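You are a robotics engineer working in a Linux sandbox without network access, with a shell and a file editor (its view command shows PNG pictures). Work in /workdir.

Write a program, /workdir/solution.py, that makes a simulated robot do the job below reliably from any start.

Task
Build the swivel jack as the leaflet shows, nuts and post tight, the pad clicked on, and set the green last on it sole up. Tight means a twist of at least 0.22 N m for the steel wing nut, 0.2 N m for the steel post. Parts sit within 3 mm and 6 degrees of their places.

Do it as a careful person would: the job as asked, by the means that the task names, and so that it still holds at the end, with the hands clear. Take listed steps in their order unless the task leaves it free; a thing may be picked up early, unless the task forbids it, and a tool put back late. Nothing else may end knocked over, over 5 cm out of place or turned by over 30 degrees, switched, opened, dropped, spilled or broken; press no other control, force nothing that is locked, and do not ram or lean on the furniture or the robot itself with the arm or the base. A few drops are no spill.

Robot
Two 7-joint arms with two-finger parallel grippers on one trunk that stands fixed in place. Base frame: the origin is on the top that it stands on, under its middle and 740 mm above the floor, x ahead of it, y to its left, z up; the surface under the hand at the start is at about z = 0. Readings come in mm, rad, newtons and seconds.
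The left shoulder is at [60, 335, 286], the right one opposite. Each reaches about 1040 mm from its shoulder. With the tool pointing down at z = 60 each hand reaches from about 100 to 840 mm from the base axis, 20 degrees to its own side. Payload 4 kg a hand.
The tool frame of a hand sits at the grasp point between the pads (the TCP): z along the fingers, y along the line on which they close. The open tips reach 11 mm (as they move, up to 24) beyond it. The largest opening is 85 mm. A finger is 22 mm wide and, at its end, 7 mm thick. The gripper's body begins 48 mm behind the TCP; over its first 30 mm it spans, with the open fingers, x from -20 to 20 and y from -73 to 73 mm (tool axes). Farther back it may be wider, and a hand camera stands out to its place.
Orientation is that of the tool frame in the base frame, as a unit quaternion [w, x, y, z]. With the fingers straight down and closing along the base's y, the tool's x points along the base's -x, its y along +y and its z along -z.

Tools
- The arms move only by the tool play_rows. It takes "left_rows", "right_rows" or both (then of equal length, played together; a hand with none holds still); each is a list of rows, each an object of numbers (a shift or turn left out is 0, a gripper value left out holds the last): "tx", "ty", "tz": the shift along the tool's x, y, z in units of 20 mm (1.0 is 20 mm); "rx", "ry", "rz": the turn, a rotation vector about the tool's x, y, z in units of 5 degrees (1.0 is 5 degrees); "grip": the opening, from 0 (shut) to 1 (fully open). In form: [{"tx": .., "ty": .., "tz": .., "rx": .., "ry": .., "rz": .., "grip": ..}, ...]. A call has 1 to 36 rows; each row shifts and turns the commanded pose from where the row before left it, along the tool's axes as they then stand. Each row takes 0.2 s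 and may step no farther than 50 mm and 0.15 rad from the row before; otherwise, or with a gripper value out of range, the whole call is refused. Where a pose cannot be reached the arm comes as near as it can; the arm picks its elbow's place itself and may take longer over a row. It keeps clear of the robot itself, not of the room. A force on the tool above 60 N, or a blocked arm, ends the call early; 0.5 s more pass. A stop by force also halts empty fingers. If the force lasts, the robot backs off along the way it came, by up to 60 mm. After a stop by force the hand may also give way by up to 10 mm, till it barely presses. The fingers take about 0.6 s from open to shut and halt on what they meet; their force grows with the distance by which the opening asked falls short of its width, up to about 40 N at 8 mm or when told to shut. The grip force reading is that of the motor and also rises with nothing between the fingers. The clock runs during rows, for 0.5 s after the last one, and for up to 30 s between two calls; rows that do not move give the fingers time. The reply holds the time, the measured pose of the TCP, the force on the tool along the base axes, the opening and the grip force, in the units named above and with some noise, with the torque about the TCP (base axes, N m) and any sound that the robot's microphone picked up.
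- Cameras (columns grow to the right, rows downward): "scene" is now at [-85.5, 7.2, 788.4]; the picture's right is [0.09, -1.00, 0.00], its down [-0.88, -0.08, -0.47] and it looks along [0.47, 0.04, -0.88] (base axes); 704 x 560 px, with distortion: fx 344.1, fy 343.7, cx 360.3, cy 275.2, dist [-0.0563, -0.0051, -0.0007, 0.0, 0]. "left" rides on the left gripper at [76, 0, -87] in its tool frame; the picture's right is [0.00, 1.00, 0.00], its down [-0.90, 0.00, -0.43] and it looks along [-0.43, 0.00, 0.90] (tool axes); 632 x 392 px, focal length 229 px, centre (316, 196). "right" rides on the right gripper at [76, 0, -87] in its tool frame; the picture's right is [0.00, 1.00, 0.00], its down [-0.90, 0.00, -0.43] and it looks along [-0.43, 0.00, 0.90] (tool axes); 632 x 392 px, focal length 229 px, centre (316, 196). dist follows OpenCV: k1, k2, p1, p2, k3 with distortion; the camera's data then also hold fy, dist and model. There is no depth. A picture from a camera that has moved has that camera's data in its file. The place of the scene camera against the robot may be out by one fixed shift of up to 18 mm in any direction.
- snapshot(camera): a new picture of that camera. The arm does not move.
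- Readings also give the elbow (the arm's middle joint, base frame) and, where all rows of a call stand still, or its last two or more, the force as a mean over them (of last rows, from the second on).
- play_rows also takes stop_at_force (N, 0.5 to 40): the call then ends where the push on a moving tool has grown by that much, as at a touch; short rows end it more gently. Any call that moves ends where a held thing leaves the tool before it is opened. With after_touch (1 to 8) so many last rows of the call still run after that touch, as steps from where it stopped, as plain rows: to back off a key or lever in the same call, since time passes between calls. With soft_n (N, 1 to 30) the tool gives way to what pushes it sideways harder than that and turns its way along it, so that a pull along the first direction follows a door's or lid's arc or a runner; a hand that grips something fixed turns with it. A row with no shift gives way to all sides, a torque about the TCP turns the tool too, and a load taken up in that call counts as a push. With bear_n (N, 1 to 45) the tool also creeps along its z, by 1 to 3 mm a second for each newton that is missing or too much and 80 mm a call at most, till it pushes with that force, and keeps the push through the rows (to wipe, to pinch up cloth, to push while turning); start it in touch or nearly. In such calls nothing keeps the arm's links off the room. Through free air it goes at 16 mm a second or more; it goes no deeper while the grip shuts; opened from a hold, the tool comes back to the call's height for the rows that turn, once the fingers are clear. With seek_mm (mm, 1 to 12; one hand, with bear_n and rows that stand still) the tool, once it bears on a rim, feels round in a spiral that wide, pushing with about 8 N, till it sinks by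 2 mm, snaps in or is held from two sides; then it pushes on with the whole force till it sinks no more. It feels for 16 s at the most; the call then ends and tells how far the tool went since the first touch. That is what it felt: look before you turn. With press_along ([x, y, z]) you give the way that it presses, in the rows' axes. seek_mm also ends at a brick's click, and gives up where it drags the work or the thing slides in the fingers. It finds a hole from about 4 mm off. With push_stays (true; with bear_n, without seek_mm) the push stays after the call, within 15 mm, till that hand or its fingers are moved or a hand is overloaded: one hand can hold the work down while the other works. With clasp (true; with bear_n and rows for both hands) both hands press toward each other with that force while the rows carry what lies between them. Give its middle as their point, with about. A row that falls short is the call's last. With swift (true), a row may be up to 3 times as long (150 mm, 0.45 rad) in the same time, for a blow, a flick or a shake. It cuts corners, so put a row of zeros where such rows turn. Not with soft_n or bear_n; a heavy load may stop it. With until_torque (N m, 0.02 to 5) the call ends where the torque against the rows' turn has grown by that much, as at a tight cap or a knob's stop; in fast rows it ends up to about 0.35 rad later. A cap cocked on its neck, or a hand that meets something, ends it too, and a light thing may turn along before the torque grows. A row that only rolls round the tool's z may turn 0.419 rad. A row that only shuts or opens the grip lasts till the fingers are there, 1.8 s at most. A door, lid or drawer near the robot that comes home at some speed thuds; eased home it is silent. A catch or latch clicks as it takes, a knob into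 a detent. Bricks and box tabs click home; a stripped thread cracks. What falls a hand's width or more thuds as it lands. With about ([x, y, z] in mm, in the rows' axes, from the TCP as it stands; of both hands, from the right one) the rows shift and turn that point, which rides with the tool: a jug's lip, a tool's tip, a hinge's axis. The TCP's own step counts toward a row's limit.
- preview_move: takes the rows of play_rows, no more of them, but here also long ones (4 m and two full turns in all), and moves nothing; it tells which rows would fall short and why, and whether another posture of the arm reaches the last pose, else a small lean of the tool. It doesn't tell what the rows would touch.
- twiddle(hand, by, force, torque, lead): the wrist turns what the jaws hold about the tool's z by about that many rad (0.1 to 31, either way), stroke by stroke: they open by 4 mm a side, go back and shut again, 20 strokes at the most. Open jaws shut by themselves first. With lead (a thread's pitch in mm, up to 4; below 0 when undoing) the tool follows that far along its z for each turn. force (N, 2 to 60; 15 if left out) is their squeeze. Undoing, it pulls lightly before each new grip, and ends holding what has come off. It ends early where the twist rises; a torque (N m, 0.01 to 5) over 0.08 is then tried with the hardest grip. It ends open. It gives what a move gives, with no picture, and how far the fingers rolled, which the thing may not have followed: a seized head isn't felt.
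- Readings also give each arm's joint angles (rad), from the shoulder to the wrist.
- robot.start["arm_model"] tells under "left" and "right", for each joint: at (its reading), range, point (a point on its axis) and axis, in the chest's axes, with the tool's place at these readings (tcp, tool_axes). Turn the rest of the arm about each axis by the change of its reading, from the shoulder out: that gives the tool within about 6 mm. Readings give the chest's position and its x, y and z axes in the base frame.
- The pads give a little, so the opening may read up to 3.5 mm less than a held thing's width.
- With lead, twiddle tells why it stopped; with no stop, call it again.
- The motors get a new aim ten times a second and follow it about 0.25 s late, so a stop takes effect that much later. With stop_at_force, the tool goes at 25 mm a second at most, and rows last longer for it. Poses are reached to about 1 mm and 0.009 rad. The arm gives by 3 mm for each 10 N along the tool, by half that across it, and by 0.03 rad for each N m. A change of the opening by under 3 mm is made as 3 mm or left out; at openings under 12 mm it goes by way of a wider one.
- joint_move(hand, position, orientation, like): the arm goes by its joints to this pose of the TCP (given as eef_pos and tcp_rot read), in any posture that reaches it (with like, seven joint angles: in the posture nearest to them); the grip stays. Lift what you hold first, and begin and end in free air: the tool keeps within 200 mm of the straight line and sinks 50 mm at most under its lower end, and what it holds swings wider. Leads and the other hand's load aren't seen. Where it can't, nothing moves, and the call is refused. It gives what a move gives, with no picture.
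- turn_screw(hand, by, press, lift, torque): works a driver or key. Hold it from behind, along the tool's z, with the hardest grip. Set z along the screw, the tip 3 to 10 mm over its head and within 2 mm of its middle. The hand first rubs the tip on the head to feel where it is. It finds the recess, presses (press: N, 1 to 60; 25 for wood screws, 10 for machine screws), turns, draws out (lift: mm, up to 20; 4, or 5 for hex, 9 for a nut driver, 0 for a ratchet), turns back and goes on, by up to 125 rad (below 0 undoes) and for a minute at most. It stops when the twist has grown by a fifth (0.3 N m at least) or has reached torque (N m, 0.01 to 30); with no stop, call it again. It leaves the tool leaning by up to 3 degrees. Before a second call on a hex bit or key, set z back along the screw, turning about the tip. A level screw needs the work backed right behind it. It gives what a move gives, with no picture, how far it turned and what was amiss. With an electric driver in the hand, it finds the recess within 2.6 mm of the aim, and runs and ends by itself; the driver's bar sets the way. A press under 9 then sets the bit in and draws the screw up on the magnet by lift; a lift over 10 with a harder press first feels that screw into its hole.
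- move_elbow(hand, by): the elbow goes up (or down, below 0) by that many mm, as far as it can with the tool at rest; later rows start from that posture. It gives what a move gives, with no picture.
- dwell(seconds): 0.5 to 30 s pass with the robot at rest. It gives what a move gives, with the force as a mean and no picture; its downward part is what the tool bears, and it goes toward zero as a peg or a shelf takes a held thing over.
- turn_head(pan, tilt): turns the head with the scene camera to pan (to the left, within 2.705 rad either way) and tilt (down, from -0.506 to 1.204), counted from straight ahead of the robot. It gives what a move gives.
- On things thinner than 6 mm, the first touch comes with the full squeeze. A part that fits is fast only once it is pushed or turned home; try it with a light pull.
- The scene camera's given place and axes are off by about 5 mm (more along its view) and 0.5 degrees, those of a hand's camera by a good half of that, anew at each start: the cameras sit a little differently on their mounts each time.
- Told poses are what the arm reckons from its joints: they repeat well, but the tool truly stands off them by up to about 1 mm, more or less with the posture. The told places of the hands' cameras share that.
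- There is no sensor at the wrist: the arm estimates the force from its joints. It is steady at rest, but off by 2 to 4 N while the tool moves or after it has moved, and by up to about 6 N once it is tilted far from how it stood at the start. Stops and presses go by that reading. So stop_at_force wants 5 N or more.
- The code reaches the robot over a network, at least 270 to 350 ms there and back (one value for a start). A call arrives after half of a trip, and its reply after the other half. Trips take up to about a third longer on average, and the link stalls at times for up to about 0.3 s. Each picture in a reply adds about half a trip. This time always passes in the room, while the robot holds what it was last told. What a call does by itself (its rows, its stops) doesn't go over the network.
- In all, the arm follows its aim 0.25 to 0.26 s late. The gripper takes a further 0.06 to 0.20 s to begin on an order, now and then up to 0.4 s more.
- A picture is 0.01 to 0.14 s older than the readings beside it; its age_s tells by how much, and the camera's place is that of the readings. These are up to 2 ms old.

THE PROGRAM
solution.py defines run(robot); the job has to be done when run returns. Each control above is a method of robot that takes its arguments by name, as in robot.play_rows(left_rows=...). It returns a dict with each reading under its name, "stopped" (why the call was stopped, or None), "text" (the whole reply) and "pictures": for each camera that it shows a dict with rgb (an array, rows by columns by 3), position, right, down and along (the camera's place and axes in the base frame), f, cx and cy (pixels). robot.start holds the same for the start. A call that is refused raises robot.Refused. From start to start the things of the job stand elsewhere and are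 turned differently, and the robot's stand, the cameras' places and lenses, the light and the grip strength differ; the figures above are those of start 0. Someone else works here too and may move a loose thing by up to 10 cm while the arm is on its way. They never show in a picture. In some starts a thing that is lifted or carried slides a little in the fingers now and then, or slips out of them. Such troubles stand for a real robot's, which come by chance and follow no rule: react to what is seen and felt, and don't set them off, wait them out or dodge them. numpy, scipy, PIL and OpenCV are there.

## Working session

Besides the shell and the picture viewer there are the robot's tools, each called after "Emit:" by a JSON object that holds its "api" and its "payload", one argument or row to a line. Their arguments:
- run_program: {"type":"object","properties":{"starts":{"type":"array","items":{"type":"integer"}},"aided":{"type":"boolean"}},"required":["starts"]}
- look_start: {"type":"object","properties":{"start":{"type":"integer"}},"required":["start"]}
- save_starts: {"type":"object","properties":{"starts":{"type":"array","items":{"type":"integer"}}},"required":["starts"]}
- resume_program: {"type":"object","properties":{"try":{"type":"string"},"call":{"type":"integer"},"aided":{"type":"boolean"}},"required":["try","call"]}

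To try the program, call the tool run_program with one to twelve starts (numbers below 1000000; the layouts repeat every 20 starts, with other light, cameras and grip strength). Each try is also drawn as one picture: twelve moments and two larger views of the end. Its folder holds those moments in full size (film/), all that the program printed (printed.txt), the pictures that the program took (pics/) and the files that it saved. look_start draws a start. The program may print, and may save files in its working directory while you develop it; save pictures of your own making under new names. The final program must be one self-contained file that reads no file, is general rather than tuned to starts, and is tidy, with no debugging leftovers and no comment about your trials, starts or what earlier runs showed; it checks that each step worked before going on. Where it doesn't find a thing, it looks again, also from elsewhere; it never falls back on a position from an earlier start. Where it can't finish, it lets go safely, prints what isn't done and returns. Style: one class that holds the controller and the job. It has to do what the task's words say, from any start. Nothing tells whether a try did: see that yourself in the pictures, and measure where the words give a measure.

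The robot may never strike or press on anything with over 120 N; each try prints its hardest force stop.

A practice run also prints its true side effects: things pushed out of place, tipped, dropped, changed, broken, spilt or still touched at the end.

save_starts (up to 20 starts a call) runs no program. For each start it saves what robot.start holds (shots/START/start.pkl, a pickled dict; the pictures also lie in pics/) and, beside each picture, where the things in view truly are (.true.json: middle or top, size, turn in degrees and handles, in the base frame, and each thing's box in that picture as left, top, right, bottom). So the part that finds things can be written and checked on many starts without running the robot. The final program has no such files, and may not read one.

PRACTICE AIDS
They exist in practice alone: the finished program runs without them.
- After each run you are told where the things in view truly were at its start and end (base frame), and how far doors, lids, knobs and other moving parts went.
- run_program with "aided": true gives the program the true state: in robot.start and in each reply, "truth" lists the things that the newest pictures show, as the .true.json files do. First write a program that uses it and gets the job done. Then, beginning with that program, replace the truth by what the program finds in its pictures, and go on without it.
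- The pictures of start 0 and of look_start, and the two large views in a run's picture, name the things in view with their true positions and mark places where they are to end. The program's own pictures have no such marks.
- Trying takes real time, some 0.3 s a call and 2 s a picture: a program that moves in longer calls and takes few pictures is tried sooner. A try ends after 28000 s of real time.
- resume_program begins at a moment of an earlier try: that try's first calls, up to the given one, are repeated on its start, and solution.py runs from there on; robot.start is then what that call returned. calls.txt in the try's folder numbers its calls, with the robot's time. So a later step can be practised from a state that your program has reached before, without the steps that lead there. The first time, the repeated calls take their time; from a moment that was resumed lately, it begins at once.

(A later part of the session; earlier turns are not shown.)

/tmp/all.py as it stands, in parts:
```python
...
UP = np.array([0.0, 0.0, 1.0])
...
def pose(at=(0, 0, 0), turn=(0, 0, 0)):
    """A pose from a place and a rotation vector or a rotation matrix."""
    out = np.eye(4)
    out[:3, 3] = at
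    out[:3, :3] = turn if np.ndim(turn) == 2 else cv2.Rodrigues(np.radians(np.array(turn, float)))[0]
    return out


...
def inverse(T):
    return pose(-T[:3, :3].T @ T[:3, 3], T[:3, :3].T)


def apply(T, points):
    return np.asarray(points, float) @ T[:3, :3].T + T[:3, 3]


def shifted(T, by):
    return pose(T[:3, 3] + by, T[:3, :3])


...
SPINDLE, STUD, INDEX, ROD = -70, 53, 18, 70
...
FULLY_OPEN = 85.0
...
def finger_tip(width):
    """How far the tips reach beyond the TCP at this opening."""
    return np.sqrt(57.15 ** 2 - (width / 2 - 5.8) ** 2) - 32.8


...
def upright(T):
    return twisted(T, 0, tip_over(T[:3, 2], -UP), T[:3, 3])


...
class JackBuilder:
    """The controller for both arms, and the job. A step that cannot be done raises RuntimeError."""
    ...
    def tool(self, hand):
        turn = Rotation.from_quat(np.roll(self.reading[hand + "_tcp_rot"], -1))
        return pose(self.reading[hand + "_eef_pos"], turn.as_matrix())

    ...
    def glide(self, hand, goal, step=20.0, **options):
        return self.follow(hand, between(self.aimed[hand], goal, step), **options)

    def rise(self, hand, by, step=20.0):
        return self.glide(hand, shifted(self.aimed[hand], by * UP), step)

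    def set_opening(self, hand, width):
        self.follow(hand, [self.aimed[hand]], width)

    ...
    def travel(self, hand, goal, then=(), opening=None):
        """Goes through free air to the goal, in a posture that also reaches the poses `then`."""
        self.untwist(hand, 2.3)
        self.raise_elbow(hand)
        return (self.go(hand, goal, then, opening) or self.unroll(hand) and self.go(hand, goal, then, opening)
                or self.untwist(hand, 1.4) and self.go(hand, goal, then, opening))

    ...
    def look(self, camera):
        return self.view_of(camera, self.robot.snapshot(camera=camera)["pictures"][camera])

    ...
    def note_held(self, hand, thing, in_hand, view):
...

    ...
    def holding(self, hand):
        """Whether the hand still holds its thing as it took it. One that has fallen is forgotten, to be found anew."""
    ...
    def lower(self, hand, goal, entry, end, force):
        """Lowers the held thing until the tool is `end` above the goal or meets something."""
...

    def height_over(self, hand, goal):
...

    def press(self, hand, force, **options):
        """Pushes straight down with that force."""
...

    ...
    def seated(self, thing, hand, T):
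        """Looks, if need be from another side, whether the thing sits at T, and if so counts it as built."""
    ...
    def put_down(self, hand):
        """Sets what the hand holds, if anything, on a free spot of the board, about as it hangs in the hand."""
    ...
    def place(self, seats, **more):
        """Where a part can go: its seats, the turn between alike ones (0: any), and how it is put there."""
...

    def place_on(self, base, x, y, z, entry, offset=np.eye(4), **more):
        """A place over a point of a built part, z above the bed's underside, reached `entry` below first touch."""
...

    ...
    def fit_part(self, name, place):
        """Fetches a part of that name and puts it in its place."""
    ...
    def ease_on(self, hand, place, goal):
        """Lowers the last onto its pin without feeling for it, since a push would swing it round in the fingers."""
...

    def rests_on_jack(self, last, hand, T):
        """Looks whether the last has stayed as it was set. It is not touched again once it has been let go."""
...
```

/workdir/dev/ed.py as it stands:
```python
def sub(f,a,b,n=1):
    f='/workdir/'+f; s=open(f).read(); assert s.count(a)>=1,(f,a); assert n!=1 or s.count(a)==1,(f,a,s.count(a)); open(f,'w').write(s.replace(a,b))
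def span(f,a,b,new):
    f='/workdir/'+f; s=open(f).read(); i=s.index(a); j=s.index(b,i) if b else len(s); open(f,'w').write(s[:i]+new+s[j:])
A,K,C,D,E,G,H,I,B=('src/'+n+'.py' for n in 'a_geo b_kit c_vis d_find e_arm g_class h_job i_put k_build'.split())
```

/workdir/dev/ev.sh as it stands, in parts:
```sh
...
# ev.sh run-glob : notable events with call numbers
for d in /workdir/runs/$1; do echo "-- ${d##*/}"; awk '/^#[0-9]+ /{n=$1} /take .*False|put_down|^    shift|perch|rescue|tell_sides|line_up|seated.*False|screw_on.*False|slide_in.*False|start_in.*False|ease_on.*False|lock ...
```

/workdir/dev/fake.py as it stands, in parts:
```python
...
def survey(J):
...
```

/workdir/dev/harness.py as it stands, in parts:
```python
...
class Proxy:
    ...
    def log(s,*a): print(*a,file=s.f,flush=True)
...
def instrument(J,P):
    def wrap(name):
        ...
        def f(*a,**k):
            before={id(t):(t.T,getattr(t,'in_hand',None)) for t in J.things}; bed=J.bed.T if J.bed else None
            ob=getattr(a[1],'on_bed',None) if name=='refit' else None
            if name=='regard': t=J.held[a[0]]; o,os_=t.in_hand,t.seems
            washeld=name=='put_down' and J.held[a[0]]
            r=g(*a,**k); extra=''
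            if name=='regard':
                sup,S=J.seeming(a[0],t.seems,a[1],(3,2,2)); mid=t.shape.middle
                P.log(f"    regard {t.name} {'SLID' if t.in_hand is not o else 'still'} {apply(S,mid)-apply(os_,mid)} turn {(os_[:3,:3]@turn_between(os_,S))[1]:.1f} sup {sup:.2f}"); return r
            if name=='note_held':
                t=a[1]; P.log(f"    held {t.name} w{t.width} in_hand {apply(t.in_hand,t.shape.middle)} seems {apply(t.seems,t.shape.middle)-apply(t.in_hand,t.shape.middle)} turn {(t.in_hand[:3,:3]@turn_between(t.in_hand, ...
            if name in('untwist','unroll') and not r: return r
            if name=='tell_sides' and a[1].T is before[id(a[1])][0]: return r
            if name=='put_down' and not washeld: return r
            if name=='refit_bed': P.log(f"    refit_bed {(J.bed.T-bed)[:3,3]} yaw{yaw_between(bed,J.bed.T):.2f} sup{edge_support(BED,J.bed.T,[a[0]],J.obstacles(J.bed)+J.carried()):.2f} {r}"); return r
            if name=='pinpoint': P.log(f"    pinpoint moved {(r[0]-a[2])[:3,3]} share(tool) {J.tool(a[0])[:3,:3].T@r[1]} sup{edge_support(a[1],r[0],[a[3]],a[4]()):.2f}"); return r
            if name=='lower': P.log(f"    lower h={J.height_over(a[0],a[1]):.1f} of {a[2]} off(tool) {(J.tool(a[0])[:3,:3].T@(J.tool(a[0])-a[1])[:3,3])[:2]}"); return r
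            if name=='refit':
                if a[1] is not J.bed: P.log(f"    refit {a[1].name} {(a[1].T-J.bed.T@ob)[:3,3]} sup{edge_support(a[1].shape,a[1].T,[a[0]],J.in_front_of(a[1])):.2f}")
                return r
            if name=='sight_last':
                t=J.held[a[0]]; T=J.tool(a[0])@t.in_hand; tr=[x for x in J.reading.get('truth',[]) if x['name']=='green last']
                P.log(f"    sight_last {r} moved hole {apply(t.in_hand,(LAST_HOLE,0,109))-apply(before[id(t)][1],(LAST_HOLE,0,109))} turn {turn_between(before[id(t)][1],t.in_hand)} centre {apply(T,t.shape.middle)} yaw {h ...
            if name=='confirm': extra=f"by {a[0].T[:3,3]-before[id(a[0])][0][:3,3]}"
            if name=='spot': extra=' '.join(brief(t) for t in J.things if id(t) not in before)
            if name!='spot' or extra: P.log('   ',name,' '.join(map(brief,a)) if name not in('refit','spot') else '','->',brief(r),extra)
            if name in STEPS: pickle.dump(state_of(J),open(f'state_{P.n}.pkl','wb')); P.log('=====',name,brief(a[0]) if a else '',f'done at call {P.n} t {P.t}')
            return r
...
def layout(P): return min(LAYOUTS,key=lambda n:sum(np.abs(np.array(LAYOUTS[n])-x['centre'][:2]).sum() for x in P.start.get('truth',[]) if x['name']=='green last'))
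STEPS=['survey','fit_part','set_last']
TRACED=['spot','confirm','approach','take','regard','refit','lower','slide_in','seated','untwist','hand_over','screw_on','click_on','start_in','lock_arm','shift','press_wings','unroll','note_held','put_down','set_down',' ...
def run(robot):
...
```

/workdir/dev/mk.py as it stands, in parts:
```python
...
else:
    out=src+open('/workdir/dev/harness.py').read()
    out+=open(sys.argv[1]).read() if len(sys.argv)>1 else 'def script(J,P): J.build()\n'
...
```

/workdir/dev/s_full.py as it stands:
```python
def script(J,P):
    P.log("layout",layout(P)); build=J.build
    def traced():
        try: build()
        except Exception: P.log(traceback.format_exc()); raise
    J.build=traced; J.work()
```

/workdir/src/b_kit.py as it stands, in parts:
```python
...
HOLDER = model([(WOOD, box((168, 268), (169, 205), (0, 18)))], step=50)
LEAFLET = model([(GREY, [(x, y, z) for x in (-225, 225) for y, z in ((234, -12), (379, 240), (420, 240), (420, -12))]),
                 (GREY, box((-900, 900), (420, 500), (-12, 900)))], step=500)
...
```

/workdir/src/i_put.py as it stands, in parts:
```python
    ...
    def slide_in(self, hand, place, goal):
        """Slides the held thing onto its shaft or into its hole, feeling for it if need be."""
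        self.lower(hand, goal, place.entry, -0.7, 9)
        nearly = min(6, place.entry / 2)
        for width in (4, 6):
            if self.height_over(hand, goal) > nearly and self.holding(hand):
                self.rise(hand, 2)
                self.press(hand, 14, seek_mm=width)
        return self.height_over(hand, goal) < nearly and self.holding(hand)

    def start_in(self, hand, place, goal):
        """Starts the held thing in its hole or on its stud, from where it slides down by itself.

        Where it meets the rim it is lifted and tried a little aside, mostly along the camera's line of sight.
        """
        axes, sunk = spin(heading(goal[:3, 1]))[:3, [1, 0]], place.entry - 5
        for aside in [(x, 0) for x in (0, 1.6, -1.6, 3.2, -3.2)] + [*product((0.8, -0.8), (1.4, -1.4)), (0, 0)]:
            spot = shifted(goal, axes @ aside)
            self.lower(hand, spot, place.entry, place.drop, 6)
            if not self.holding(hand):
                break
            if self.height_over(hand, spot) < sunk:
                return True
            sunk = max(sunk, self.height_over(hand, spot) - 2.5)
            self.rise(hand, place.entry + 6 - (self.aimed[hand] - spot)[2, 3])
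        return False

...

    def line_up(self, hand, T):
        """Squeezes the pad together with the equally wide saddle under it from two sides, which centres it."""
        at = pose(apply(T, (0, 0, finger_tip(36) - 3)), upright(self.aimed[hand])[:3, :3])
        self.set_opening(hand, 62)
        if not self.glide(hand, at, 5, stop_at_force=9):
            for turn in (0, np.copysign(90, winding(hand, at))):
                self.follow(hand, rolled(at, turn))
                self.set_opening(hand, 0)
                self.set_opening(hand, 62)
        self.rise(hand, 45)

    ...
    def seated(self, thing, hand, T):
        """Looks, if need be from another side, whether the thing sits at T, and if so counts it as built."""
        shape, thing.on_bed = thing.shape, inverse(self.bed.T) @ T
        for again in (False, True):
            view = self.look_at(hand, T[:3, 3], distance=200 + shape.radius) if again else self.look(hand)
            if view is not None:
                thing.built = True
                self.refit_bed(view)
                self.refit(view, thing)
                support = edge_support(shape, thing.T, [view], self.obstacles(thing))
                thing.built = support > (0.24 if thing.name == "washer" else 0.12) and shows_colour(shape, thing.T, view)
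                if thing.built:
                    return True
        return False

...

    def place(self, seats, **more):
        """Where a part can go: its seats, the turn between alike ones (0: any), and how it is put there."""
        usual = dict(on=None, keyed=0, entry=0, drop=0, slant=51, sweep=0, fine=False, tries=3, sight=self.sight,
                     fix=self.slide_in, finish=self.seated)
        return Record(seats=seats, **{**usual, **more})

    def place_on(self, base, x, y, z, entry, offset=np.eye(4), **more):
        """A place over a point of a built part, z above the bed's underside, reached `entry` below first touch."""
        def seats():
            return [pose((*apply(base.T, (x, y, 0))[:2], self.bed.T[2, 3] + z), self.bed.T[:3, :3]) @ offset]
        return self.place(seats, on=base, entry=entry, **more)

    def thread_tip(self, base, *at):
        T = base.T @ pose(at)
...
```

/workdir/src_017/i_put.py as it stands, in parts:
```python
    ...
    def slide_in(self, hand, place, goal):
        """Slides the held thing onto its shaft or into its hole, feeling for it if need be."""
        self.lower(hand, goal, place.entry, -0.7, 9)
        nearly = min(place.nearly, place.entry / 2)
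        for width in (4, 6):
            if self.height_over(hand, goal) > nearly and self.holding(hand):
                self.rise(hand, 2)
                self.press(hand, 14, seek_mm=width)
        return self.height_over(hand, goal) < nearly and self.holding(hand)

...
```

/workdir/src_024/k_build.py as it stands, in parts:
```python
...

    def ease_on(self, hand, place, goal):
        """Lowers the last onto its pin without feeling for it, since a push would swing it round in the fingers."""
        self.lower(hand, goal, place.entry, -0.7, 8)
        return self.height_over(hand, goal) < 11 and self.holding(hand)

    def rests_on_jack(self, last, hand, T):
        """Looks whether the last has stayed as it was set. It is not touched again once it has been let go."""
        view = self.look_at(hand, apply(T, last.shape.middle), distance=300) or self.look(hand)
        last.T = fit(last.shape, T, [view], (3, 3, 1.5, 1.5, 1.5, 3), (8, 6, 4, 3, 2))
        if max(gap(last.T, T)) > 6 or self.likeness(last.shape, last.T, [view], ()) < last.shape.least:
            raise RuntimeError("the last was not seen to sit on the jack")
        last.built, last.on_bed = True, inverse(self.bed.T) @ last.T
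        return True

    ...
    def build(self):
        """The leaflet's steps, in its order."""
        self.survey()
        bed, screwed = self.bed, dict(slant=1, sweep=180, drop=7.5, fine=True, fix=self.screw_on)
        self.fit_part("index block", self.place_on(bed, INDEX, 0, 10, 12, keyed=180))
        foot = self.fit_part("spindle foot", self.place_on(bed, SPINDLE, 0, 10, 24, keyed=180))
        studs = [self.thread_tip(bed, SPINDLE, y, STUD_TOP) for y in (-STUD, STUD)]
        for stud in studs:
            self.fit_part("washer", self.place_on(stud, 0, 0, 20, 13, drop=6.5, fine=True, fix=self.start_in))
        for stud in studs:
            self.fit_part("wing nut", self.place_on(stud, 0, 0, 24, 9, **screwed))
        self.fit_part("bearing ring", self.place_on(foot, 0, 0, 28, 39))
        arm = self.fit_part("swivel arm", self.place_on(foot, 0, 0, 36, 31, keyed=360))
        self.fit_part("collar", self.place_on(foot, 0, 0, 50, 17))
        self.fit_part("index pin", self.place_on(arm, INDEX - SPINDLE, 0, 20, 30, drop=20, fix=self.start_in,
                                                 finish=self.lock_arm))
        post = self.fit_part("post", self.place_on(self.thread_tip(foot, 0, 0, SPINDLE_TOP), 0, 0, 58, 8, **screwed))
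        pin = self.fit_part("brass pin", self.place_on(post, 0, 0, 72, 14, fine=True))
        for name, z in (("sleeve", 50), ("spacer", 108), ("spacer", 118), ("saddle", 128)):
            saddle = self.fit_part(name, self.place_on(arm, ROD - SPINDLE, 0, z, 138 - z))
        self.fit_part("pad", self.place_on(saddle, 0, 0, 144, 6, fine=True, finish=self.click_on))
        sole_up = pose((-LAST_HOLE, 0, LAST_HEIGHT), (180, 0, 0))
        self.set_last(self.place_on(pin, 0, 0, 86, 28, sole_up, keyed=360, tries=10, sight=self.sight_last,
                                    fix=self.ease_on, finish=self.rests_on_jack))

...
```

```bash
cd /workdir && cp -r src src_028 && python3 - <<'EOF'
exec(open('/workdir/dev/ed.py').read())
span(B,'    def ease_on(','    def rests_on_jack(','')
sub(I,'    def start_in(self','''    def ease_on(self, hand, place, goal):
        """Lowers a long thing onto its pin without feeling for it, since a push would swing it round in the fingers."""
        self.lower(hand, goal, place.entry, -0.7, 8)
        return self.height_over(hand, goal) < 11 and self.holding(hand)

    def start_in(self''')
sub(I,'    def line_up(self','''    def press_hub(self, arm, hand, T):
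        """Pushes the swivel arm's hub down the spindle, on which it tends to cock, with a fingertip on each side."""
        top = pose(apply(T, (-4, 0, 14 + finger_tip(21))), upright(self.aimed[hand])[:3, :3])
        self.set_opening(hand, 21)
        self.lower(hand, top, 28, -3, 12)
        for options in ({}, dict(seek_mm=3)):
            if self.height_over(hand, top) > 1.5:
                self.press(hand, 25, **options)
        down = self.height_over(hand, top) < 1.5
        self.glide(hand, shifted(top, 60 * UP), 15)
        self.set_opening(hand, FULLY_OPEN)
        return down and self.seated(arm, hand, T)

    def line_up(self''')
sub(I,'nearly = min(6, place.entry / 2)','nearly = min(4.5, place.entry / 2)')
sub(I,'(0.24 if thing.name == "washer" else 0.12)','(0.24 if thing.name == "washer" else 0.17)')
sub(B,'self.place_on(foot, 0, 0, 36, 31, keyed=360))','self.place_on(foot, 0, 0, 36, 31, keyed=360, fix=self.ease_on,\n                                                        finish=self.press_hub))')
sub(K,'((234, -12), (379, 240), (420, 240), (420, -12))','((252, -12), (252, 8), (383, 240), (420, 240), (420, -12))')
sub('dev/harness.py',"'line_up']","'line_up','press_hub']")
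sub('dev/harness.py',"            if name=='confirm': extra","            if name=='seated': extra=''\n            if name=='confirm': extra")
EOF
sed -i 's/ease_on.\*False/ease_on.*False|press_hub.*False/' dev/ev.sh
cat > dev/s_arm.py <<'EOF'
def script(J,P):
    """the arm is lowered off-centre, so that it cocks"""
    n=layout(P); P.log("layout",n); J.survey()
    def true(name):
        J.look('scene'); r=P.rec[-1].get('truth',[]); P.log('TRUE',[(x['name'],x['centre'],x['yaw'],x['tilt']) for x in r if x['name'].endswith(name)])
    bed=J.bed
    J.fit_part("index block", J.place_on(bed, INDEX, 0, 10, 12, keyed=180))
    foot = J.fit_part("spindle foot", J.place_on(bed, SPINDLE, 0, 10, 24, keyed=180))
    J.fit_part("bearing ring", J.place_on(foot, 0, 0, 28, 39))
    for off in [[(1.5,0),(0,1.5),(-2.5,0),(1,-1)],[(-1.5,0),(0,-2.5),(2.5,0),(-1,1)],[(0,-1.5),(2,2),(-2,-2),(0,3.5)]][n%3]:
        def bad(hand,place,goal): return J.ease_on(hand,place,shifted(goal,(*off,0)))
        def fin(arm,hand,T):
            true('arm'); r=J.press_hub(arm,hand,T); true('arm'); true('plate'); return r
        arm = J.fit_part("swivel arm", J.place_on(foot, 0, 0, 36, 31, keyed=360, fix=bad, finish=fin))
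        # take it off again
        hand=P.h; at=arm.T@arm.grip; arm.built=False
        J.travel(hand,shifted(at,70*UP),[at],55); J.glide(hand,at,5,stop_at_force=9); J.set_opening(hand,0)
        J.note_held(hand,arm,inverse(J.tool(hand))@arm.T,J.look(hand)); J.rise(hand,50,3)
        J.put_down(hand)
EOF
python3 dev/mk.py dev/s_full.py; timeout 550 python3 dev/fake.py /workdir/states/state_1.pkl 1 4 | tail -5; python3 dev/mk.py dev/s_arm.py
```

```text
adding pad
adding pad
adding pad
adding pad
Stopped because the pad could not be put in its place. Not fitted: last, pad.
```

```bash
cd /workdir && cat dev/fake.py | cut -c1-220
```

```text
import sys,os,pickle,glob
os.makedirs('/tmp/fk',exist_ok=True); os.chdir('/tmp/fk')
exec(compile(open('/workdir/solution.py').read(),'/workdir/solution.py','exec'))
class Fake:
    class Refused(Exception): pass
    def __init__(s,n):
        s.start=pickle.load(open(f'/workdir/shots/{n}/start.pkl','rb')); s.r={k:v for k,v in s.start.items() if k!='pictures'}; s.r['text']=''; s.r['stopped']=None
        s.T={h:pose(s.r[h+'_eef_pos'],Rotation.from_quat(np.roll(s.r[h+'_tcp_rot'],-1)).as_matrix()) for h in HANDS}
    def out(s):
        for h in HANDS: s.r[h+'_eef_pos']=s.T[h][:3,3].round(1).tolist(); s.r[h+'_tcp_rot']=np.roll(Rotation.from_matrix(s.T[h][:3,:3]).as_quat(),1).tolist()
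        return dict(s.r)
    def play_rows(s,**k):
        for h in HANDS:
            for r in k.get(h+'_rows',()):
                d=np.array([r.get(a,0) for a in ('tx','ty','tz','rx','ry','rz')]); assert np.linalg.norm(d[:3])<=2.5 and (np.linalg.norm(d[3:])<=1.718 or abs(d[5])<4.8 and np.abs(d[3:5]).max()<1e-3),d
                s.T[h]=s.T[h]@pose(d[:3]*20,d[3:]*5); s.r['time_s']+=.2
                if 'grip' in r: s.r[h+'_gripper_width']=r['grip']*85 or (JJ.held[h].width if JJ.held[h] else s.w)
        s.r['time_s']+=.85; o=s.out(); o['heard']='snap' if k.get('bear_n')==28 else None; o['stopped']='the torque grew' if k.get('until_torque')==.4 else None
        return o
    def preview_move(s,**k): return dict(text='every row is in reach')
    def snapshot(s,camera): return dict(pictures=s.start['pictures'],text='')
    def joint_move(s,hand,position,orientation,like): s.T[hand]=pose(position,Rotation.from_quat(np.roll(orientation,-1)).as_matrix()); return s.out()
    def __getattr__(s,n): return lambda **k: s.out()
fit=lambda shape,T,*a,**k:T
edge_support=lambda *a,**k:.5; colour_match=lambda *a,**k:(.5,np.zeros(2))
def survey(J):
    global JJ; JJ=J; restore(J,pickle.load(open(STATE.replace('N',str(N)),'rb'))); print('missing',J.missing())
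_loose=JackBuilder.loose
def loose(J,name,near=None):
    if not any(t.name==name and not t.built for t in J.things):
        c=[t for t in TRUTH(N) if NAMES.get(t["name"])==name]; sh=KINDS[name]; print("adding",name)
        p=c[0]["centre"] if c else (330,-200,0); J.things.append(Record(name=name,shape=sh,T=J.settled(sh,pose(p,LYING if c and c[0]["tilt"]>80 else (0,0,0))@pose(-sh.middle)),score=.3,hand=None,built=False,views=[]))
    return _loose(J,name,near)
JackBuilder.loose=loose
import json
exec([l for l in open("/workdir/dev/dw.py") if l.startswith("NAMES")][0])
TRUTH=lambda n:[x for f in glob.glob(f"/workdir/shots/{n}/pics/*.true.json") for x in json.load(open(f))["things"]]
JackBuilder.survey=survey; JackBuilder.review=lambda *a:None
_take=JackBuilder.take
def take(J,t,p): J.robot.r.w=p.width; r=_take(J,t,p); J.robot.r.w=WAIST; return r
JackBuilder.take=take
_go=JackBuilder.go
def go(J,hand,goal,then=(),opening=None):
    r=_go(J,hand,goal,then,opening)
    if not r and os.environ.get('DBG'):
        a=J.aimed[hand]; print('NO ROUTE',hand,rv(a),rv(goal),'ends',J.room(hand,a,30),J.room(hand,goal,30),strain_at(hand,goal))
        for h in (0,max(a[2,3],goal[2,3])+70,max(a[2,3],goal[2,3])+180):
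            print('  ',round(h),[(round(float(strain_at(hand,T)),1),round(J.room(hand,T,21))) for T in course(hand,a,goal,h,0)])
    return r
JackBuilder.go=go
STATE=sys.argv[1]
JackBuilder.likeness=lambda *a:.5; JackBuilder.holds_fast=lambda *a:True; JackBuilder.twist=lambda *a:.4; JackBuilder.raise_elbow=lambda *a:False; JackBuilder.untwist=lambda *a:False; JackBuilder.refit=lambda J,v,t:setat
for n in map(int,sys.argv[2:]): N=n; print('layout',n); run(Fake(n)); os.system(f'cp log.txt log{n}.txt; grep -E "FAILED|Error|^end|untwist|shun|put_down|nudge|take.*False" log.txt')
```

Emit:
{"api": "run_program", "payload": {
  "starts": [60,61,62],
  "aided": true
}}

```text
start 60: the program ran to its end; ended at 531 s after 284 calls; force stops 0; side effects: none; picture: runs/029_start60/film.png
truly, at the start (base frame, mm): spindle foot middle [253.0, 258.0, 40.0], turned -90.0 degrees; steel washer middle [223.0, 435.0, 22.0], turned -90.0 degrees; steel washer middle [273.0, 435.0, 22.0], turned -90.0 degrees; index block middle [284.0, 389.0, 25.0], turned 85.0 degrees; brass bearing ring middle [174.0, -301.0, 16.0], turned -48.0 degrees; swivel arm middle [398.0, 169.0, 63.0], turned 105.0 degrees; black collar middle [276.0, -253.0, 16.0], turned 170.0 degrees; brass last pin middle [438.0, -127.0, 33.0], turned -90.0 degrees; red index pin middle [484.0, -180.0, 26.0], turned 165.0 degrees; long toe sleeve middle [491.0, -234.0, 29.0], turned 31.0 degrees; yellow spacer middle [233.0, -118.0, 17.0], turned -162.0 degrees; yellow spacer middle [334.0, -100.0, 17.0], turned -7.0 degrees; toe saddle middle [447.0, -74.0, 23.0], turned -14.0 degrees; green last middle [441.0, 410.0, 66.0], turned 121.0 degrees; steel wing nut middle [184.0, -101.0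, 21.0], turned 176.0 degrees; steel wing nut middle [342.0, -334.0, 21.0], turned -126.0 degrees
truly, at the end (base frame, mm): spindle foot middle [251.0, 133.0, 52.0], turned -90.0 degrees; steel washer middle [223.0, 435.0, 22.0], turned -90.0 degrees; steel washer middle [273.0, 435.0, 22.0], turned -90.0 degrees; index block middle [251.0, 45.0, 37.0], turned 90.0 degrees; brass bearing ring middle [251.0, 134.0, 46.0], turned -47.0 degrees; swivel arm middle [249.0, 55.0, 106.0], turned -92.0 degrees; black collar middle [276.0, -253.0, 16.0], turned 170.0 degrees; brass last pin middle [438.0, -127.0, 33.0], turned -90.0 degrees; red index pin middle [484.0, -180.0, 26.0], turned 165.0 degrees; long toe sleeve middle [491.0, -234.0, 29.0], turned 31.0 degrees; yellow spacer middle [233.0, -118.0, 17.0], turned -162.0 degrees; yellow spacer middle [334.0, -100.0, 17.0], turned -7.0 degrees; toe saddle middle [447.0, -74.0, 23.0], turned -14.0 degrees; green last middle [441.0, 410.0, 66.0], turned 121.0 degrees; steel wing nut middle [180.0, -101.0, 20.0], turned 176.0 degrees; steel wing nut middle [341.0, -336.0, 20.0], turned -126.0 degrees
 plan = self.fetch(name, place, near)
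                  ~~~~~~~~~~^^^^^^^^^^^^^^^^^^^
  File "solution.py", line 2024, in fetch
    thing = self.loose(name, near)
  File "solution.py", line 1209, in loose
    raise RuntimeError(f"the {name} was not found")
RuntimeError: the swivel arm was not found

start 61: the program ran to its end; ended at 659 s after 352 calls; force stops 0; side effects: none; picture: runs/029_start61/film.png
truly, at the start (base frame, mm): spindle foot middle [253.0, 408.0, 40.0], turned -90.0 degrees; steel washer middle [223.0, 585.0, 22.0], turned -90.0 degrees; steel washer middle [273.0, 585.0, 22.0], turned -90.0 degrees; index block middle [191.0, 535.0, 25.0], turned 109.0 degrees; brass bearing ring middle [189.0, -191.0, 16.0], turned 155.0 degrees; swivel arm middle [415.0, 213.0, 63.0], turned 93.0 degrees; black collar middle [171.0, -39.0, 16.0], turned -178.0 degrees; brass last pin middle [438.0, 23.0, 33.0], turned -90.0 degrees; red index pin middle [384.0, -153.0, 21.0], turned 61.0 degrees; long toe sleeve middle [404.0, -23.0, 41.0], turned 28.0 degrees; yellow spacer middle [253.0, -52.0, 17.0], turned -32.0 degrees; yellow spacer middle [20.0, 110.0, 5.0], turned -37.0 degrees; toe saddle middle [416.0, -83.0, 23.0], turned 39.0 degrees; green last middle [469.0, 516.0, 66.0], turned -14.0 degrees; steel wing nut middle [288.0, -167.0, 21.0], turned 27.0 degrees; steel wing nut middle [309.0, -3.0, 21.0], turned -1.0 degrees
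truly, at the end (base frame, mm): spindle foot middle [251.0, 282.0, 52.0], turned -90.0 degrees; steel washer middle [223.0, 585.0, 22.0], turned -90.0 degrees; steel washer middle [273.0, 585.0, 22.0], turned -90.0 degrees; index block middle [251.0, 195.0, 37.0], turned 90.0 degrees; brass bearing ring middle [250.0, 282.0, 46.0], turned 109.0 degrees; swivel arm middle [249.0, 207.0, 108.0], turned -90.0 degrees; black collar middle [171.0, -39.0, 16.0], turned -178.0 degrees; brass last pin middle [438.0, 23.0, 33.0], turned -90.0 degrees; red index pin middle [383.0, -155.0, 21.0], turned 61.0 degrees; long toe sleeve middle [404.0, -23.0, 41.0], turned 28.0 degrees; yellow spacer middle [253.0, -52.0, 17.0], turned -32.0 degrees; yellow spacer middle [20.0, 110.0, 5.0], turned -37.0 degrees; toe saddle middle [416.0, -83.0, 23.0], turned 39.0 degrees; green last middle [469.0, 516.0, 66.0], turned -14.0 degrees; steel wing nut middle [286.0, -169.0, 20.0], turned 27.0 degrees; steel wing nut middle [306.0, -3.0, 20.0], turned -1.0 degrees
 plan = self.fetch(name, place, near)
                  ~~~~~~~~~~^^^^^^^^^^^^^^^^^^^
  File "solution.py", line 2024, in fetch
    thing = self.loose(name, near)
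  File "solution.py", line 1209, in loose
    raise RuntimeError(f"the {name} was not found")
RuntimeError: the swivel arm was not found

start 62: the program ran to its end; ended at 477 s after 268 calls; force stops 0; side effects: none; picture: runs/029_start62/film.png
truly, at the start (base frame, mm): spindle foot middle [303.0, 308.0, 40.0], turned -90.0 degrees; steel washer middle [273.0, 485.0, 22.0], turned -90.0 degrees; steel washer middle [323.0, 485.0, 22.0], turned -90.0 degrees; index block middle [353.0, 411.0, 25.0], turned 78.0 degrees; brass bearing ring middle [140.0, -190.0, 4.0], turned 14.0 degrees; swivel arm middle [414.0, 97.0, 63.0], turned -88.0 degrees; black collar middle [366.0, -189.0, 16.0], turned 121.0 degrees; brass last pin middle [488.0, -77.0, 33.0], turned -90.0 degrees; red index pin middle [492.0, -191.0, 21.0], turned -62.0 degrees; long toe sleeve middle [481.0, -36.0, 41.0], turned 68.0 degrees; yellow spacer middle [167.0, 37.0, 5.0], turned -38.0 degrees; yellow spacer middle [211.0, -114.0, 12.0], turned -67.0 degrees; toe saddle middle [432.0, -296.0, 23.0], turned -80.0 degrees; green last middle [459.0, 377.0, 66.0], turned -90.0 degrees; steel wing nut middle [326.0, -71.0, 20.0], turned 73.0 degrees; steel wing nut middle [283.0, -163.0, 20.0], turned 56.0 degrees
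truly, at the end (base frame, mm): spindle foot middle [302.0, 184.0, 52.0], turned -90.0 degrees; steel washer middle [273.0, 485.0, 22.0], turned -90.0 degrees; steel washer middle [323.0, 485.0, 22.0], turned -90.0 degrees; index block middle [302.0, 95.0, 37.0], turned -90.0 degrees; swivel arm middle [300.0, 116.0, 101.0], turned -92.0 degrees; black collar middle [366.0, -189.0, 16.0], turned 121.0 degrees; brass last pin middle [488.0, -77.0, 33.0], turned -90.0 degrees; red index pin middle [492.0, -191.0, 21.0], turned -62.0 degrees; long toe sleeve middle [481.0, -36.0, 41.0], turned 68.0 degrees; yellow spacer middle [167.0, 37.0, 5.0], turned -38.0 degrees; yellow spacer middle [210.0, -114.0, 12.0], turned -66.0 degrees; toe saddle middle [432.0, -296.0, 23.0], turned -80.0 degrees; green last middle [459.0, 377.0, 66.0], turned -90.0 degrees; steel wing nut middle [326.0, -70.0, 20.0], turned 73.0 degrees; steel wing nut middle [283.0, -163.0, 20.0], turned 56.0 degrees; steel post middle [392.0, -43.0, 26.0], turned 82.0 degrees
```

```bash
cd /workdir && for s in 60 61 62; do echo "--- $s"; awk '/===== fit_part bearing ring/{on=1} on' runs/029_start$s/log.txt | grep -E "lower h|ease_on|press_hub|TRUE|bear_n|seated|perch|rescue|put_down|=====|left the tool" | sed -E 's/ q\[[^]]*\]//; s/  +/ /g' | cut -c1-210; done
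```

```text
--- 60
===== fit_part bearing ring done at call 88 t 170.9
 lower h=7.1 of 31 off(tool) [-0.4 -0.7]
 ease_on left . [253.1 69.1 75.8 125.9 125.6 -3.3] -> True 
TRUE [('swivel arm', [252.0, 59.0, 105.0], -90.0, 8)]
 lower h=16.6 of 28 off(tool) [-0.7 0.2]
#109 t212 c0 left_rows=3 bear_n=25 p[252.3, 135.6, 102.2] F[0.6, 4.6, 18.8] M[0.01, -0.04, 0.1] w20.7 g0.7 
#110 t221 c0 left_rows=3 bear_n=25 seek_mm=3 p[254.3, 132.1, 88.1] F[0.3, 1.1, 1.9] M[-0.19, -0.1, -0.07] w20.4 g0.1 the left tool went since the first touch: [2.0, -3.5, -14.0] stopped in row 3 (left hand): it
 seated <swivel arm [251.9 132.3 49.8 0. 0. -90.1] s0.58> left [251.9 131.6 49.9 -0. -0. -90.1] -> True 
 press_hub <swivel arm [251.9 132.3 49.8 0. 0. -90.1] s0.58> left [251.9 131.6 49.9 -0. -0. -90.1] -> True 
TRUE [('swivel arm', [252.0, 66.0, 101.0], -90.0, 0)]
TRUE []
===== fit_part swivel arm done at call 115 t 224.0
 put_down left -> None 
 lower h=-0.0 of 31 off(tool) [-0.8 0.5]
 ease_on left . [ 251.8 69.6 74.7 -127.4 -127. -0.2] -> True 
TRUE [('swivel arm', [252.0, 66.0, 101.0], -90.0, 0)]
 lower h=0.2 of 28 off(tool) [-0.3 0.3]
 seated <swivel arm [252.4 132.7 49.8 0. 0. -90. ] s0.53> left [252. 132. 49.9 -0. -0. -90. ] -> True 
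 press_hub <swivel arm [252.4 132.7 49.8 0. 0. -90. ] s0.53> left [252. 132. 49.9 -0. -0. -90. ] -> True 
TRUE [('swivel arm', [252.0, 66.0, 101.0], -90.0, 0)]
TRUE []
===== fit_part swivel arm done at call 150 t 284.5
 put_down left -> None 
 lower h=9.7 of 31 off(tool) [-1.3 0.4]
 ease_on left . [249.1 68.3 75.8 127.6 126.9 -0.1] -> True 
TRUE [('swivel arm', [250.0, 55.0, 107.0], -91.0, 11)]
 lower h=22.6 of 28 off(tool) [-0.1 -0. ]
#181 t342 c0 left_rows=3 bear_n=25 p[252.6, 135.1, 110.6] F[-1.2, 3.1, 24.5] M[-0.03, 0.37, 0.02] w19.6 g0.5 
#182 t359 c0 left_rows=3 bear_n=25 seek_mm=3 p[253.7, 136.2, 110.9] F[0.8, 1.0, 6.7] M[-0.19, 0.26, -0.02] w20.7 g0.5 the left tool went since the first touch: [1.1, 1.0, 0.2]
 press_hub <swivel arm [250. 130.7 49.8 -0. 0. -90.2] s0.53> left [252. 132.1 49.8 -0. -0. -90.2] -> False 
TRUE [('swivel arm', [249.0, 55.0, 106.0], -92.0, 11)]
TRUE []
 perch left <swivel arm [250. 130.7 49.8 -0. 0. -90.2] s0.53> . -> None 
 rescue left <swivel arm [250. 130.7 49.8 -0. 0. -90.2] s0.53> . -> False 
--- 61
===== fit_part bearing ring done at call 83 t 163.1
 lower h=0.8 of 31 off(tool) [-0.1 0.8]
 ease_on right . [ 250.3 217.5 76.1 -127.7 -126.6 -0.3] -> True 
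TRUE [('swivel arm', [250.0, 215.0, 101.0], -90.0, 0)]
 lower h=1.0 of 28 off(tool) [0.3 0.9]
 seated <swivel arm [251.1 283.1 49.9 0. 0. -90.1] s0.42> right [251.4 282.4 50. -0. 0. -90. ] -> True 
 press_hub <swivel arm [251.1 283.1 49.9 0. 0. -90.1] s0.42> right [251.4 282.4 50. -0. 0. -90. ] -> True 
TRUE [('swivel arm', [250.0, 215.0, 101.0], -90.0, 0)]
TRUE []
===== fit_part swivel arm done at call 114 t 226.2
 put_down right -> None 
 lower h=9.6 of 31 off(tool) [1. 0.5]
 ease_on right . [ 250.7 215.8 74. -126.6 -127.7 -0.2] -> True 
TRUE [('swivel arm', [250.0, 206.0, 106.0], -90.0, 11)]
 lower h=14.7 of 28 off(tool) [ 0.6 -0.1]
#143 t278 c0 right_rows=3 bear_n=25 p[251.3, 287.8, 89.1] F[0.8, -2.9, 7.0] M[0.07, 0.04, 0.11] w21.3 g0.5 
 seated <swivel arm [250.8 282.8 50. 0. 0. -90.9] s0.10> right [251. 283.5 50.2 0. 0. -90.1] -> True 
 press_hub <swivel arm [250.8 282.8 50. 0. 0. -90.9] s0.10> right [251. 283.5 50.2 0. 0. -90.1] -> True 
TRUE [('swivel arm', [249.0, 215.0, 101.0], -91.0, 0)]
TRUE []
===== fit_part swivel arm done at call 148 t 281.3
 put_down right -> None 
 lower h=9.7 of 31 off(tool) [-0.1 -0.2]
 ease_on right . [ 254.1 218.5 75.7 -127.4 -127.2 -0. ] -> True 
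TRUE [('swivel arm', [252.0, 209.0, 105.0], -88.0, 7)]
 lower h=0.8 of 28 off(tool) [-0.1 -0.2]
 seated <swivel arm [250.7 283. 49.9 0. -0. -88.5] s0.10> right [251.3 283.4 50.1 0. 0. -89.7] -> True 
 press_hub <swivel arm [250.7 283. 49.9 0. -0. -88.5] s0.10> right [251.3 283.4 50.1 0. 0. -89.7] -> True 
TRUE [('swivel arm', [253.0, 215.0, 101.0], -88.0, 0)]
TRUE []
===== fit_part swivel arm done at call 183 t 336.3
 put_down right -> None 
 lower h=11.5 of 31 off(tool) [0.5 0.1]
 ease_on right . [ 250.5 220.4 75.2 -126.9 -127.2 -0.6] -> False 
 lower h=11.4 of 31 off(tool) [-2.6 0.1]
 ease_on right . [250.4 225. 77.3 120.3 120.6 -13.6] -> False 
 lower h=11.3 of 31 off(tool) [-3.4 0.3]
 ease_on right . [250.4 225. 77.3 120.3 120.6 -13.6] -> False 
 rescue right <swivel arm [251.2 283.1 64.1 6.4 6.4 -88.2] s0.09> . -> False 
 put_down right -> None 
 lower h=11.5 of 31 off(tool) [-0. -0.2]
 ease_on right . [ 250.4 220.4 75.1 -127.6 -126.8 -0.1] -> False 
 lower h=11.3 of 31 off(tool) [-2.9 -0.6]
 ease_on right . [250.4 225.3 77.6 120.7 120.2 -13.8] -> False 
 lower h=11.1 of 31 off(tool) [-2.9 -0. ]
 ease_on right . [250.2 225.2 77.6 120.7 120.2 -13.8] -> False 
 rescue right <swivel arm [250. 284.5 73.4 10.2 10.4 -89.6] s0.09> . -> False 
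 put_down right -> None 
--- 62
===== fit_part bearing ring done at call 102 t 190.6
 lower h=5.9 of 31 off(tool) [1. 0.3]
 ease_on left . [ 300.6 117.5 75.1 -127. -127.5 -0.1] -> True 
TRUE [('swivel arm', [301.0, 111.0, 104.0], -90.0, 5)]
 lower h=0.1 of 28 off(tool) [ 0.7 -0.5]
 seated <swivel arm [301.3 182.1 49.9 -0. -0. -89.9] s0.40> left [301.1 182.3 49.8 -0. -0. -90. ] -> True 
 press_hub <swivel arm [301.3 182.1 49.9 -0. -0. -89.9] s0.40> left [301.1 182.3 49.8 -0. -0. -90. ] -> True 
TRUE [('swivel arm', [301.0, 115.0, 101.0], -90.0, 0)]
TRUE []
===== fit_part swivel arm done at call 126 t 226.2
 put_down left -> None 
 lower h=11.1 of 31 off(tool) [-0.7 0.4]
 ease_on left . [302.5 119.5 75.3 127.4 126.9 -0.3] -> False 
 lower h=11.5 of 31 off(tool) [-3.1 -0.2]
 ease_on left . [302.6 123.5 76.9 120.8 120.1 -13.8] -> False 
 lower h=11.0 of 31 off(tool) [-2.5 0.5]
 ease_on left . [303.3 124.3 77.6 120.3 119.8 -14.4] -> True 
TRUE [('swivel arm', [304.0, 108.0, 108.0], -90.0, 13)]
 lower h=26.6 of 28 off(tool) [-0.2 0.7]
#169 t296 c0 left_rows=3 bear_n=25 p[302.3, 187.8, 111.7] F[0.0, 3.6, 20.3] M[0.13, 0.13, 0.03] w21.9 g1.8 
#170 t301 c0 left_rows=3 bear_n=25 seek_mm=3 p[302.2, 189.7, 88.2] F[-0.7, 1.2, 1.8] M[0.08, 0.23, -0.04] w17.3 g1.0 the left tool went since the first touch: [-0.1, 1.7, -23.6] stopped in row 3 (left hand): it
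 seated <swivel arm [301.3 182.5 50. -0. -0. -89.5] s0.12> left [301.9 182.5 49.8 -0. -0. -90. ] -> True 
 press_hub <swivel arm [301.3 182.5 50. -0. -0. -89.5] s0.12> left [301.9 182.5 49.8 -0. -0. -90. ] -> True 
TRUE [('swivel arm', [302.0, 116.0, 101.0], -90.0, 0)]
TRUE []
===== fit_part swivel arm done at call 175 t 304.6
 put_down left -> None 
 lower h=8.9 of 31 off(tool) [0.9 1.2]
 ease_on right . [ 300.1 117. 76.4 -127.3 -126.9 -0.4] -> True 
TRUE [('swivel arm', [301.0, 105.0, 106.0], -90.0, 11)]
 lower h=23.2 of 28 off(tool) [-0.5 0. ]
#206 t364 c0 right_rows=3 bear_n=25 p[302.6, 186.4, 110.9] F[-4.0, -6.8, 25.0] M[-0.15, 0.06, 0.2] w21.3 g1.7 
#207 t374 c0 right_rows=3 bear_n=25 seek_mm=3 p[298.6, 189.6, 88.6] F[-0.1, 0.7, 3.3] M[-0.41, 0.09, 0.08] w20.5 g0.0 the right tool went since the first touch: [-4.3, 2.8, -22.5] stopped in row 3 (right hand):
 seated <swivel arm [301.7 182.6 49.8 0. 0. -90.8] s0.09> right [302. 182.5 49.9 -0. -0. -90. ] -> True 
 press_hub <swivel arm [301.7 182.6 49.8 0. 0. -90.8] s0.09> right [302. 182.5 49.9 -0. -0. -90. ] -> True 
TRUE [('swivel arm', [300.0, 116.0, 101.0], -90.0, 0)]
TRUE []
===== fit_part swivel arm done at call 212 t 377.0
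 put_down right -> None 
 lower h=11.6 of 31 off(tool) [-0.6 -0.5]
 ease_on right . [301.6 122.8 75.4 125.7 125.1 -4. ] -> False 
 lower h=11.7 of 31 off(tool) [-1.4 0.7]
 ease_on right . [301.6 124.3 76.1 123.8 123.5 -7.6] -> False 
 lower h=8.5 of 31 off(tool) [-1.2 -0.1]
 ease_on right . [301.5 125.9 79.4 124.2 124.1 -6.7] -> True 
TRUE [('swivel arm', [301.0, 110.0, 109.0], -90.0, 13)]
 lower h=27.6 of 28 off(tool) [-0.3 0.3]
#253 t447 c0 right_rows=3 bear_n=25 p[302.2, 191.4, 110.2] F[-2.2, 0.3, 14.1] M[-0.03, -0.09, 0.25] w21.6 g0.6 
#254 t452 c0 right_rows=3 bear_n=25 seek_mm=3 p[302.1, 187.1, 88.7] F[-0.8, 0.6, 4.0] M[-0.26, 0.22, 0.02] w17.3 g0.6 the right tool went since the first touch: [0.1, -3.9, -22.1] stopped in row 3 (right hand):
 seated <swivel arm [301.2 183.9 49.9 0. 0. -91.6] s0.09> right [301.7 183.9 49.8 -0. -0. -90.1] -> True 
 press_hub <swivel arm [301.2 183.9 49.9 0. 0. -91.6] s0.09> right [301.7 183.9 49.8 -0. -0. -90.1] -> True 
TRUE [('swivel arm', [299.0, 116.0, 101.0], -92.0, 0)]
TRUE []
===== fit_part swivel arm done at call 259 t 455.9
 put_down right -> None 
```

```bash
cd /workdir && python3 - <<'EOF'
exec(open('/workdir/dev/ed.py').read())
sub(I,'for options in ({}, dict(seek_mm=3)):','for options in ({}, dict(seek_mm=3), dict(seek_mm=5)):')
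sub(I,'''        nearly = min(4.5, place.entry / 2)
''','''        nearly = min(place.nearly, place.entry / 2)
''')
sub(I,'return self.height_over(hand, goal) < 11 and','return self.height_over(hand, goal) < place.nearly and')
span(I,'    def place(self, seats','    def place_on(','''    def place(self, seats, **more):
        """Where a part can go, and how it is put there.

        keyed: the turn between seats that are alike; 0 if any turn will do.
        entry, drop, nearly: the heights over its seat at which it first touches, is let go, and counts as down.
        slant, sweep: how far the tool may lean, and must be able to roll.
        fine: it has to be measured from two sides.
        """
        usual = dict(on=None, keyed=0, entry=0, drop=0, nearly=4.5, slant=51, sweep=0, fine=False, tries=3,
                     sight=self.sight, fix=self.slide_in, finish=self.seated)
        return Record(seats=seats, **{**usual, **more})

''')
sub(B,'''keyed=360, fix=self.ease_on,
                                                        finish=self.press_hub))''','''keyed=360, nearly=6.5, tries=4,
                                                        fix=self.ease_on, finish=self.press_hub))''')
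sub(B,'''keyed=360, tries=10, sight=self.sight_last,
                                    fix=self.ease_on,''','''keyed=360, nearly=11, tries=10,
                                    sight=self.sight_last, fix=self.ease_on,''')
sub('dev/fake.py','STATE=sys.argv[1]','STATE=sys.argv[1]\n_c=JackBuilder.click_on\nJackBuilder.click_on=lambda J,p,h,T:_c(J,p,h,T) or J.seated(p,h,T)')
EOF
python3 dev/mk.py dev/s_full.py; timeout 550 python3 dev/fake.py /workdir/states/state_1.pkl 1 | tail -5; rm -rf runs/02[356]_*/pics
```

```text
end 490 cpu 31.344780574
layout 1
missing ['brass pin']
adding brass pin
The jack is built and the last sits on it. The pad was pressed but not heard to snap.
```

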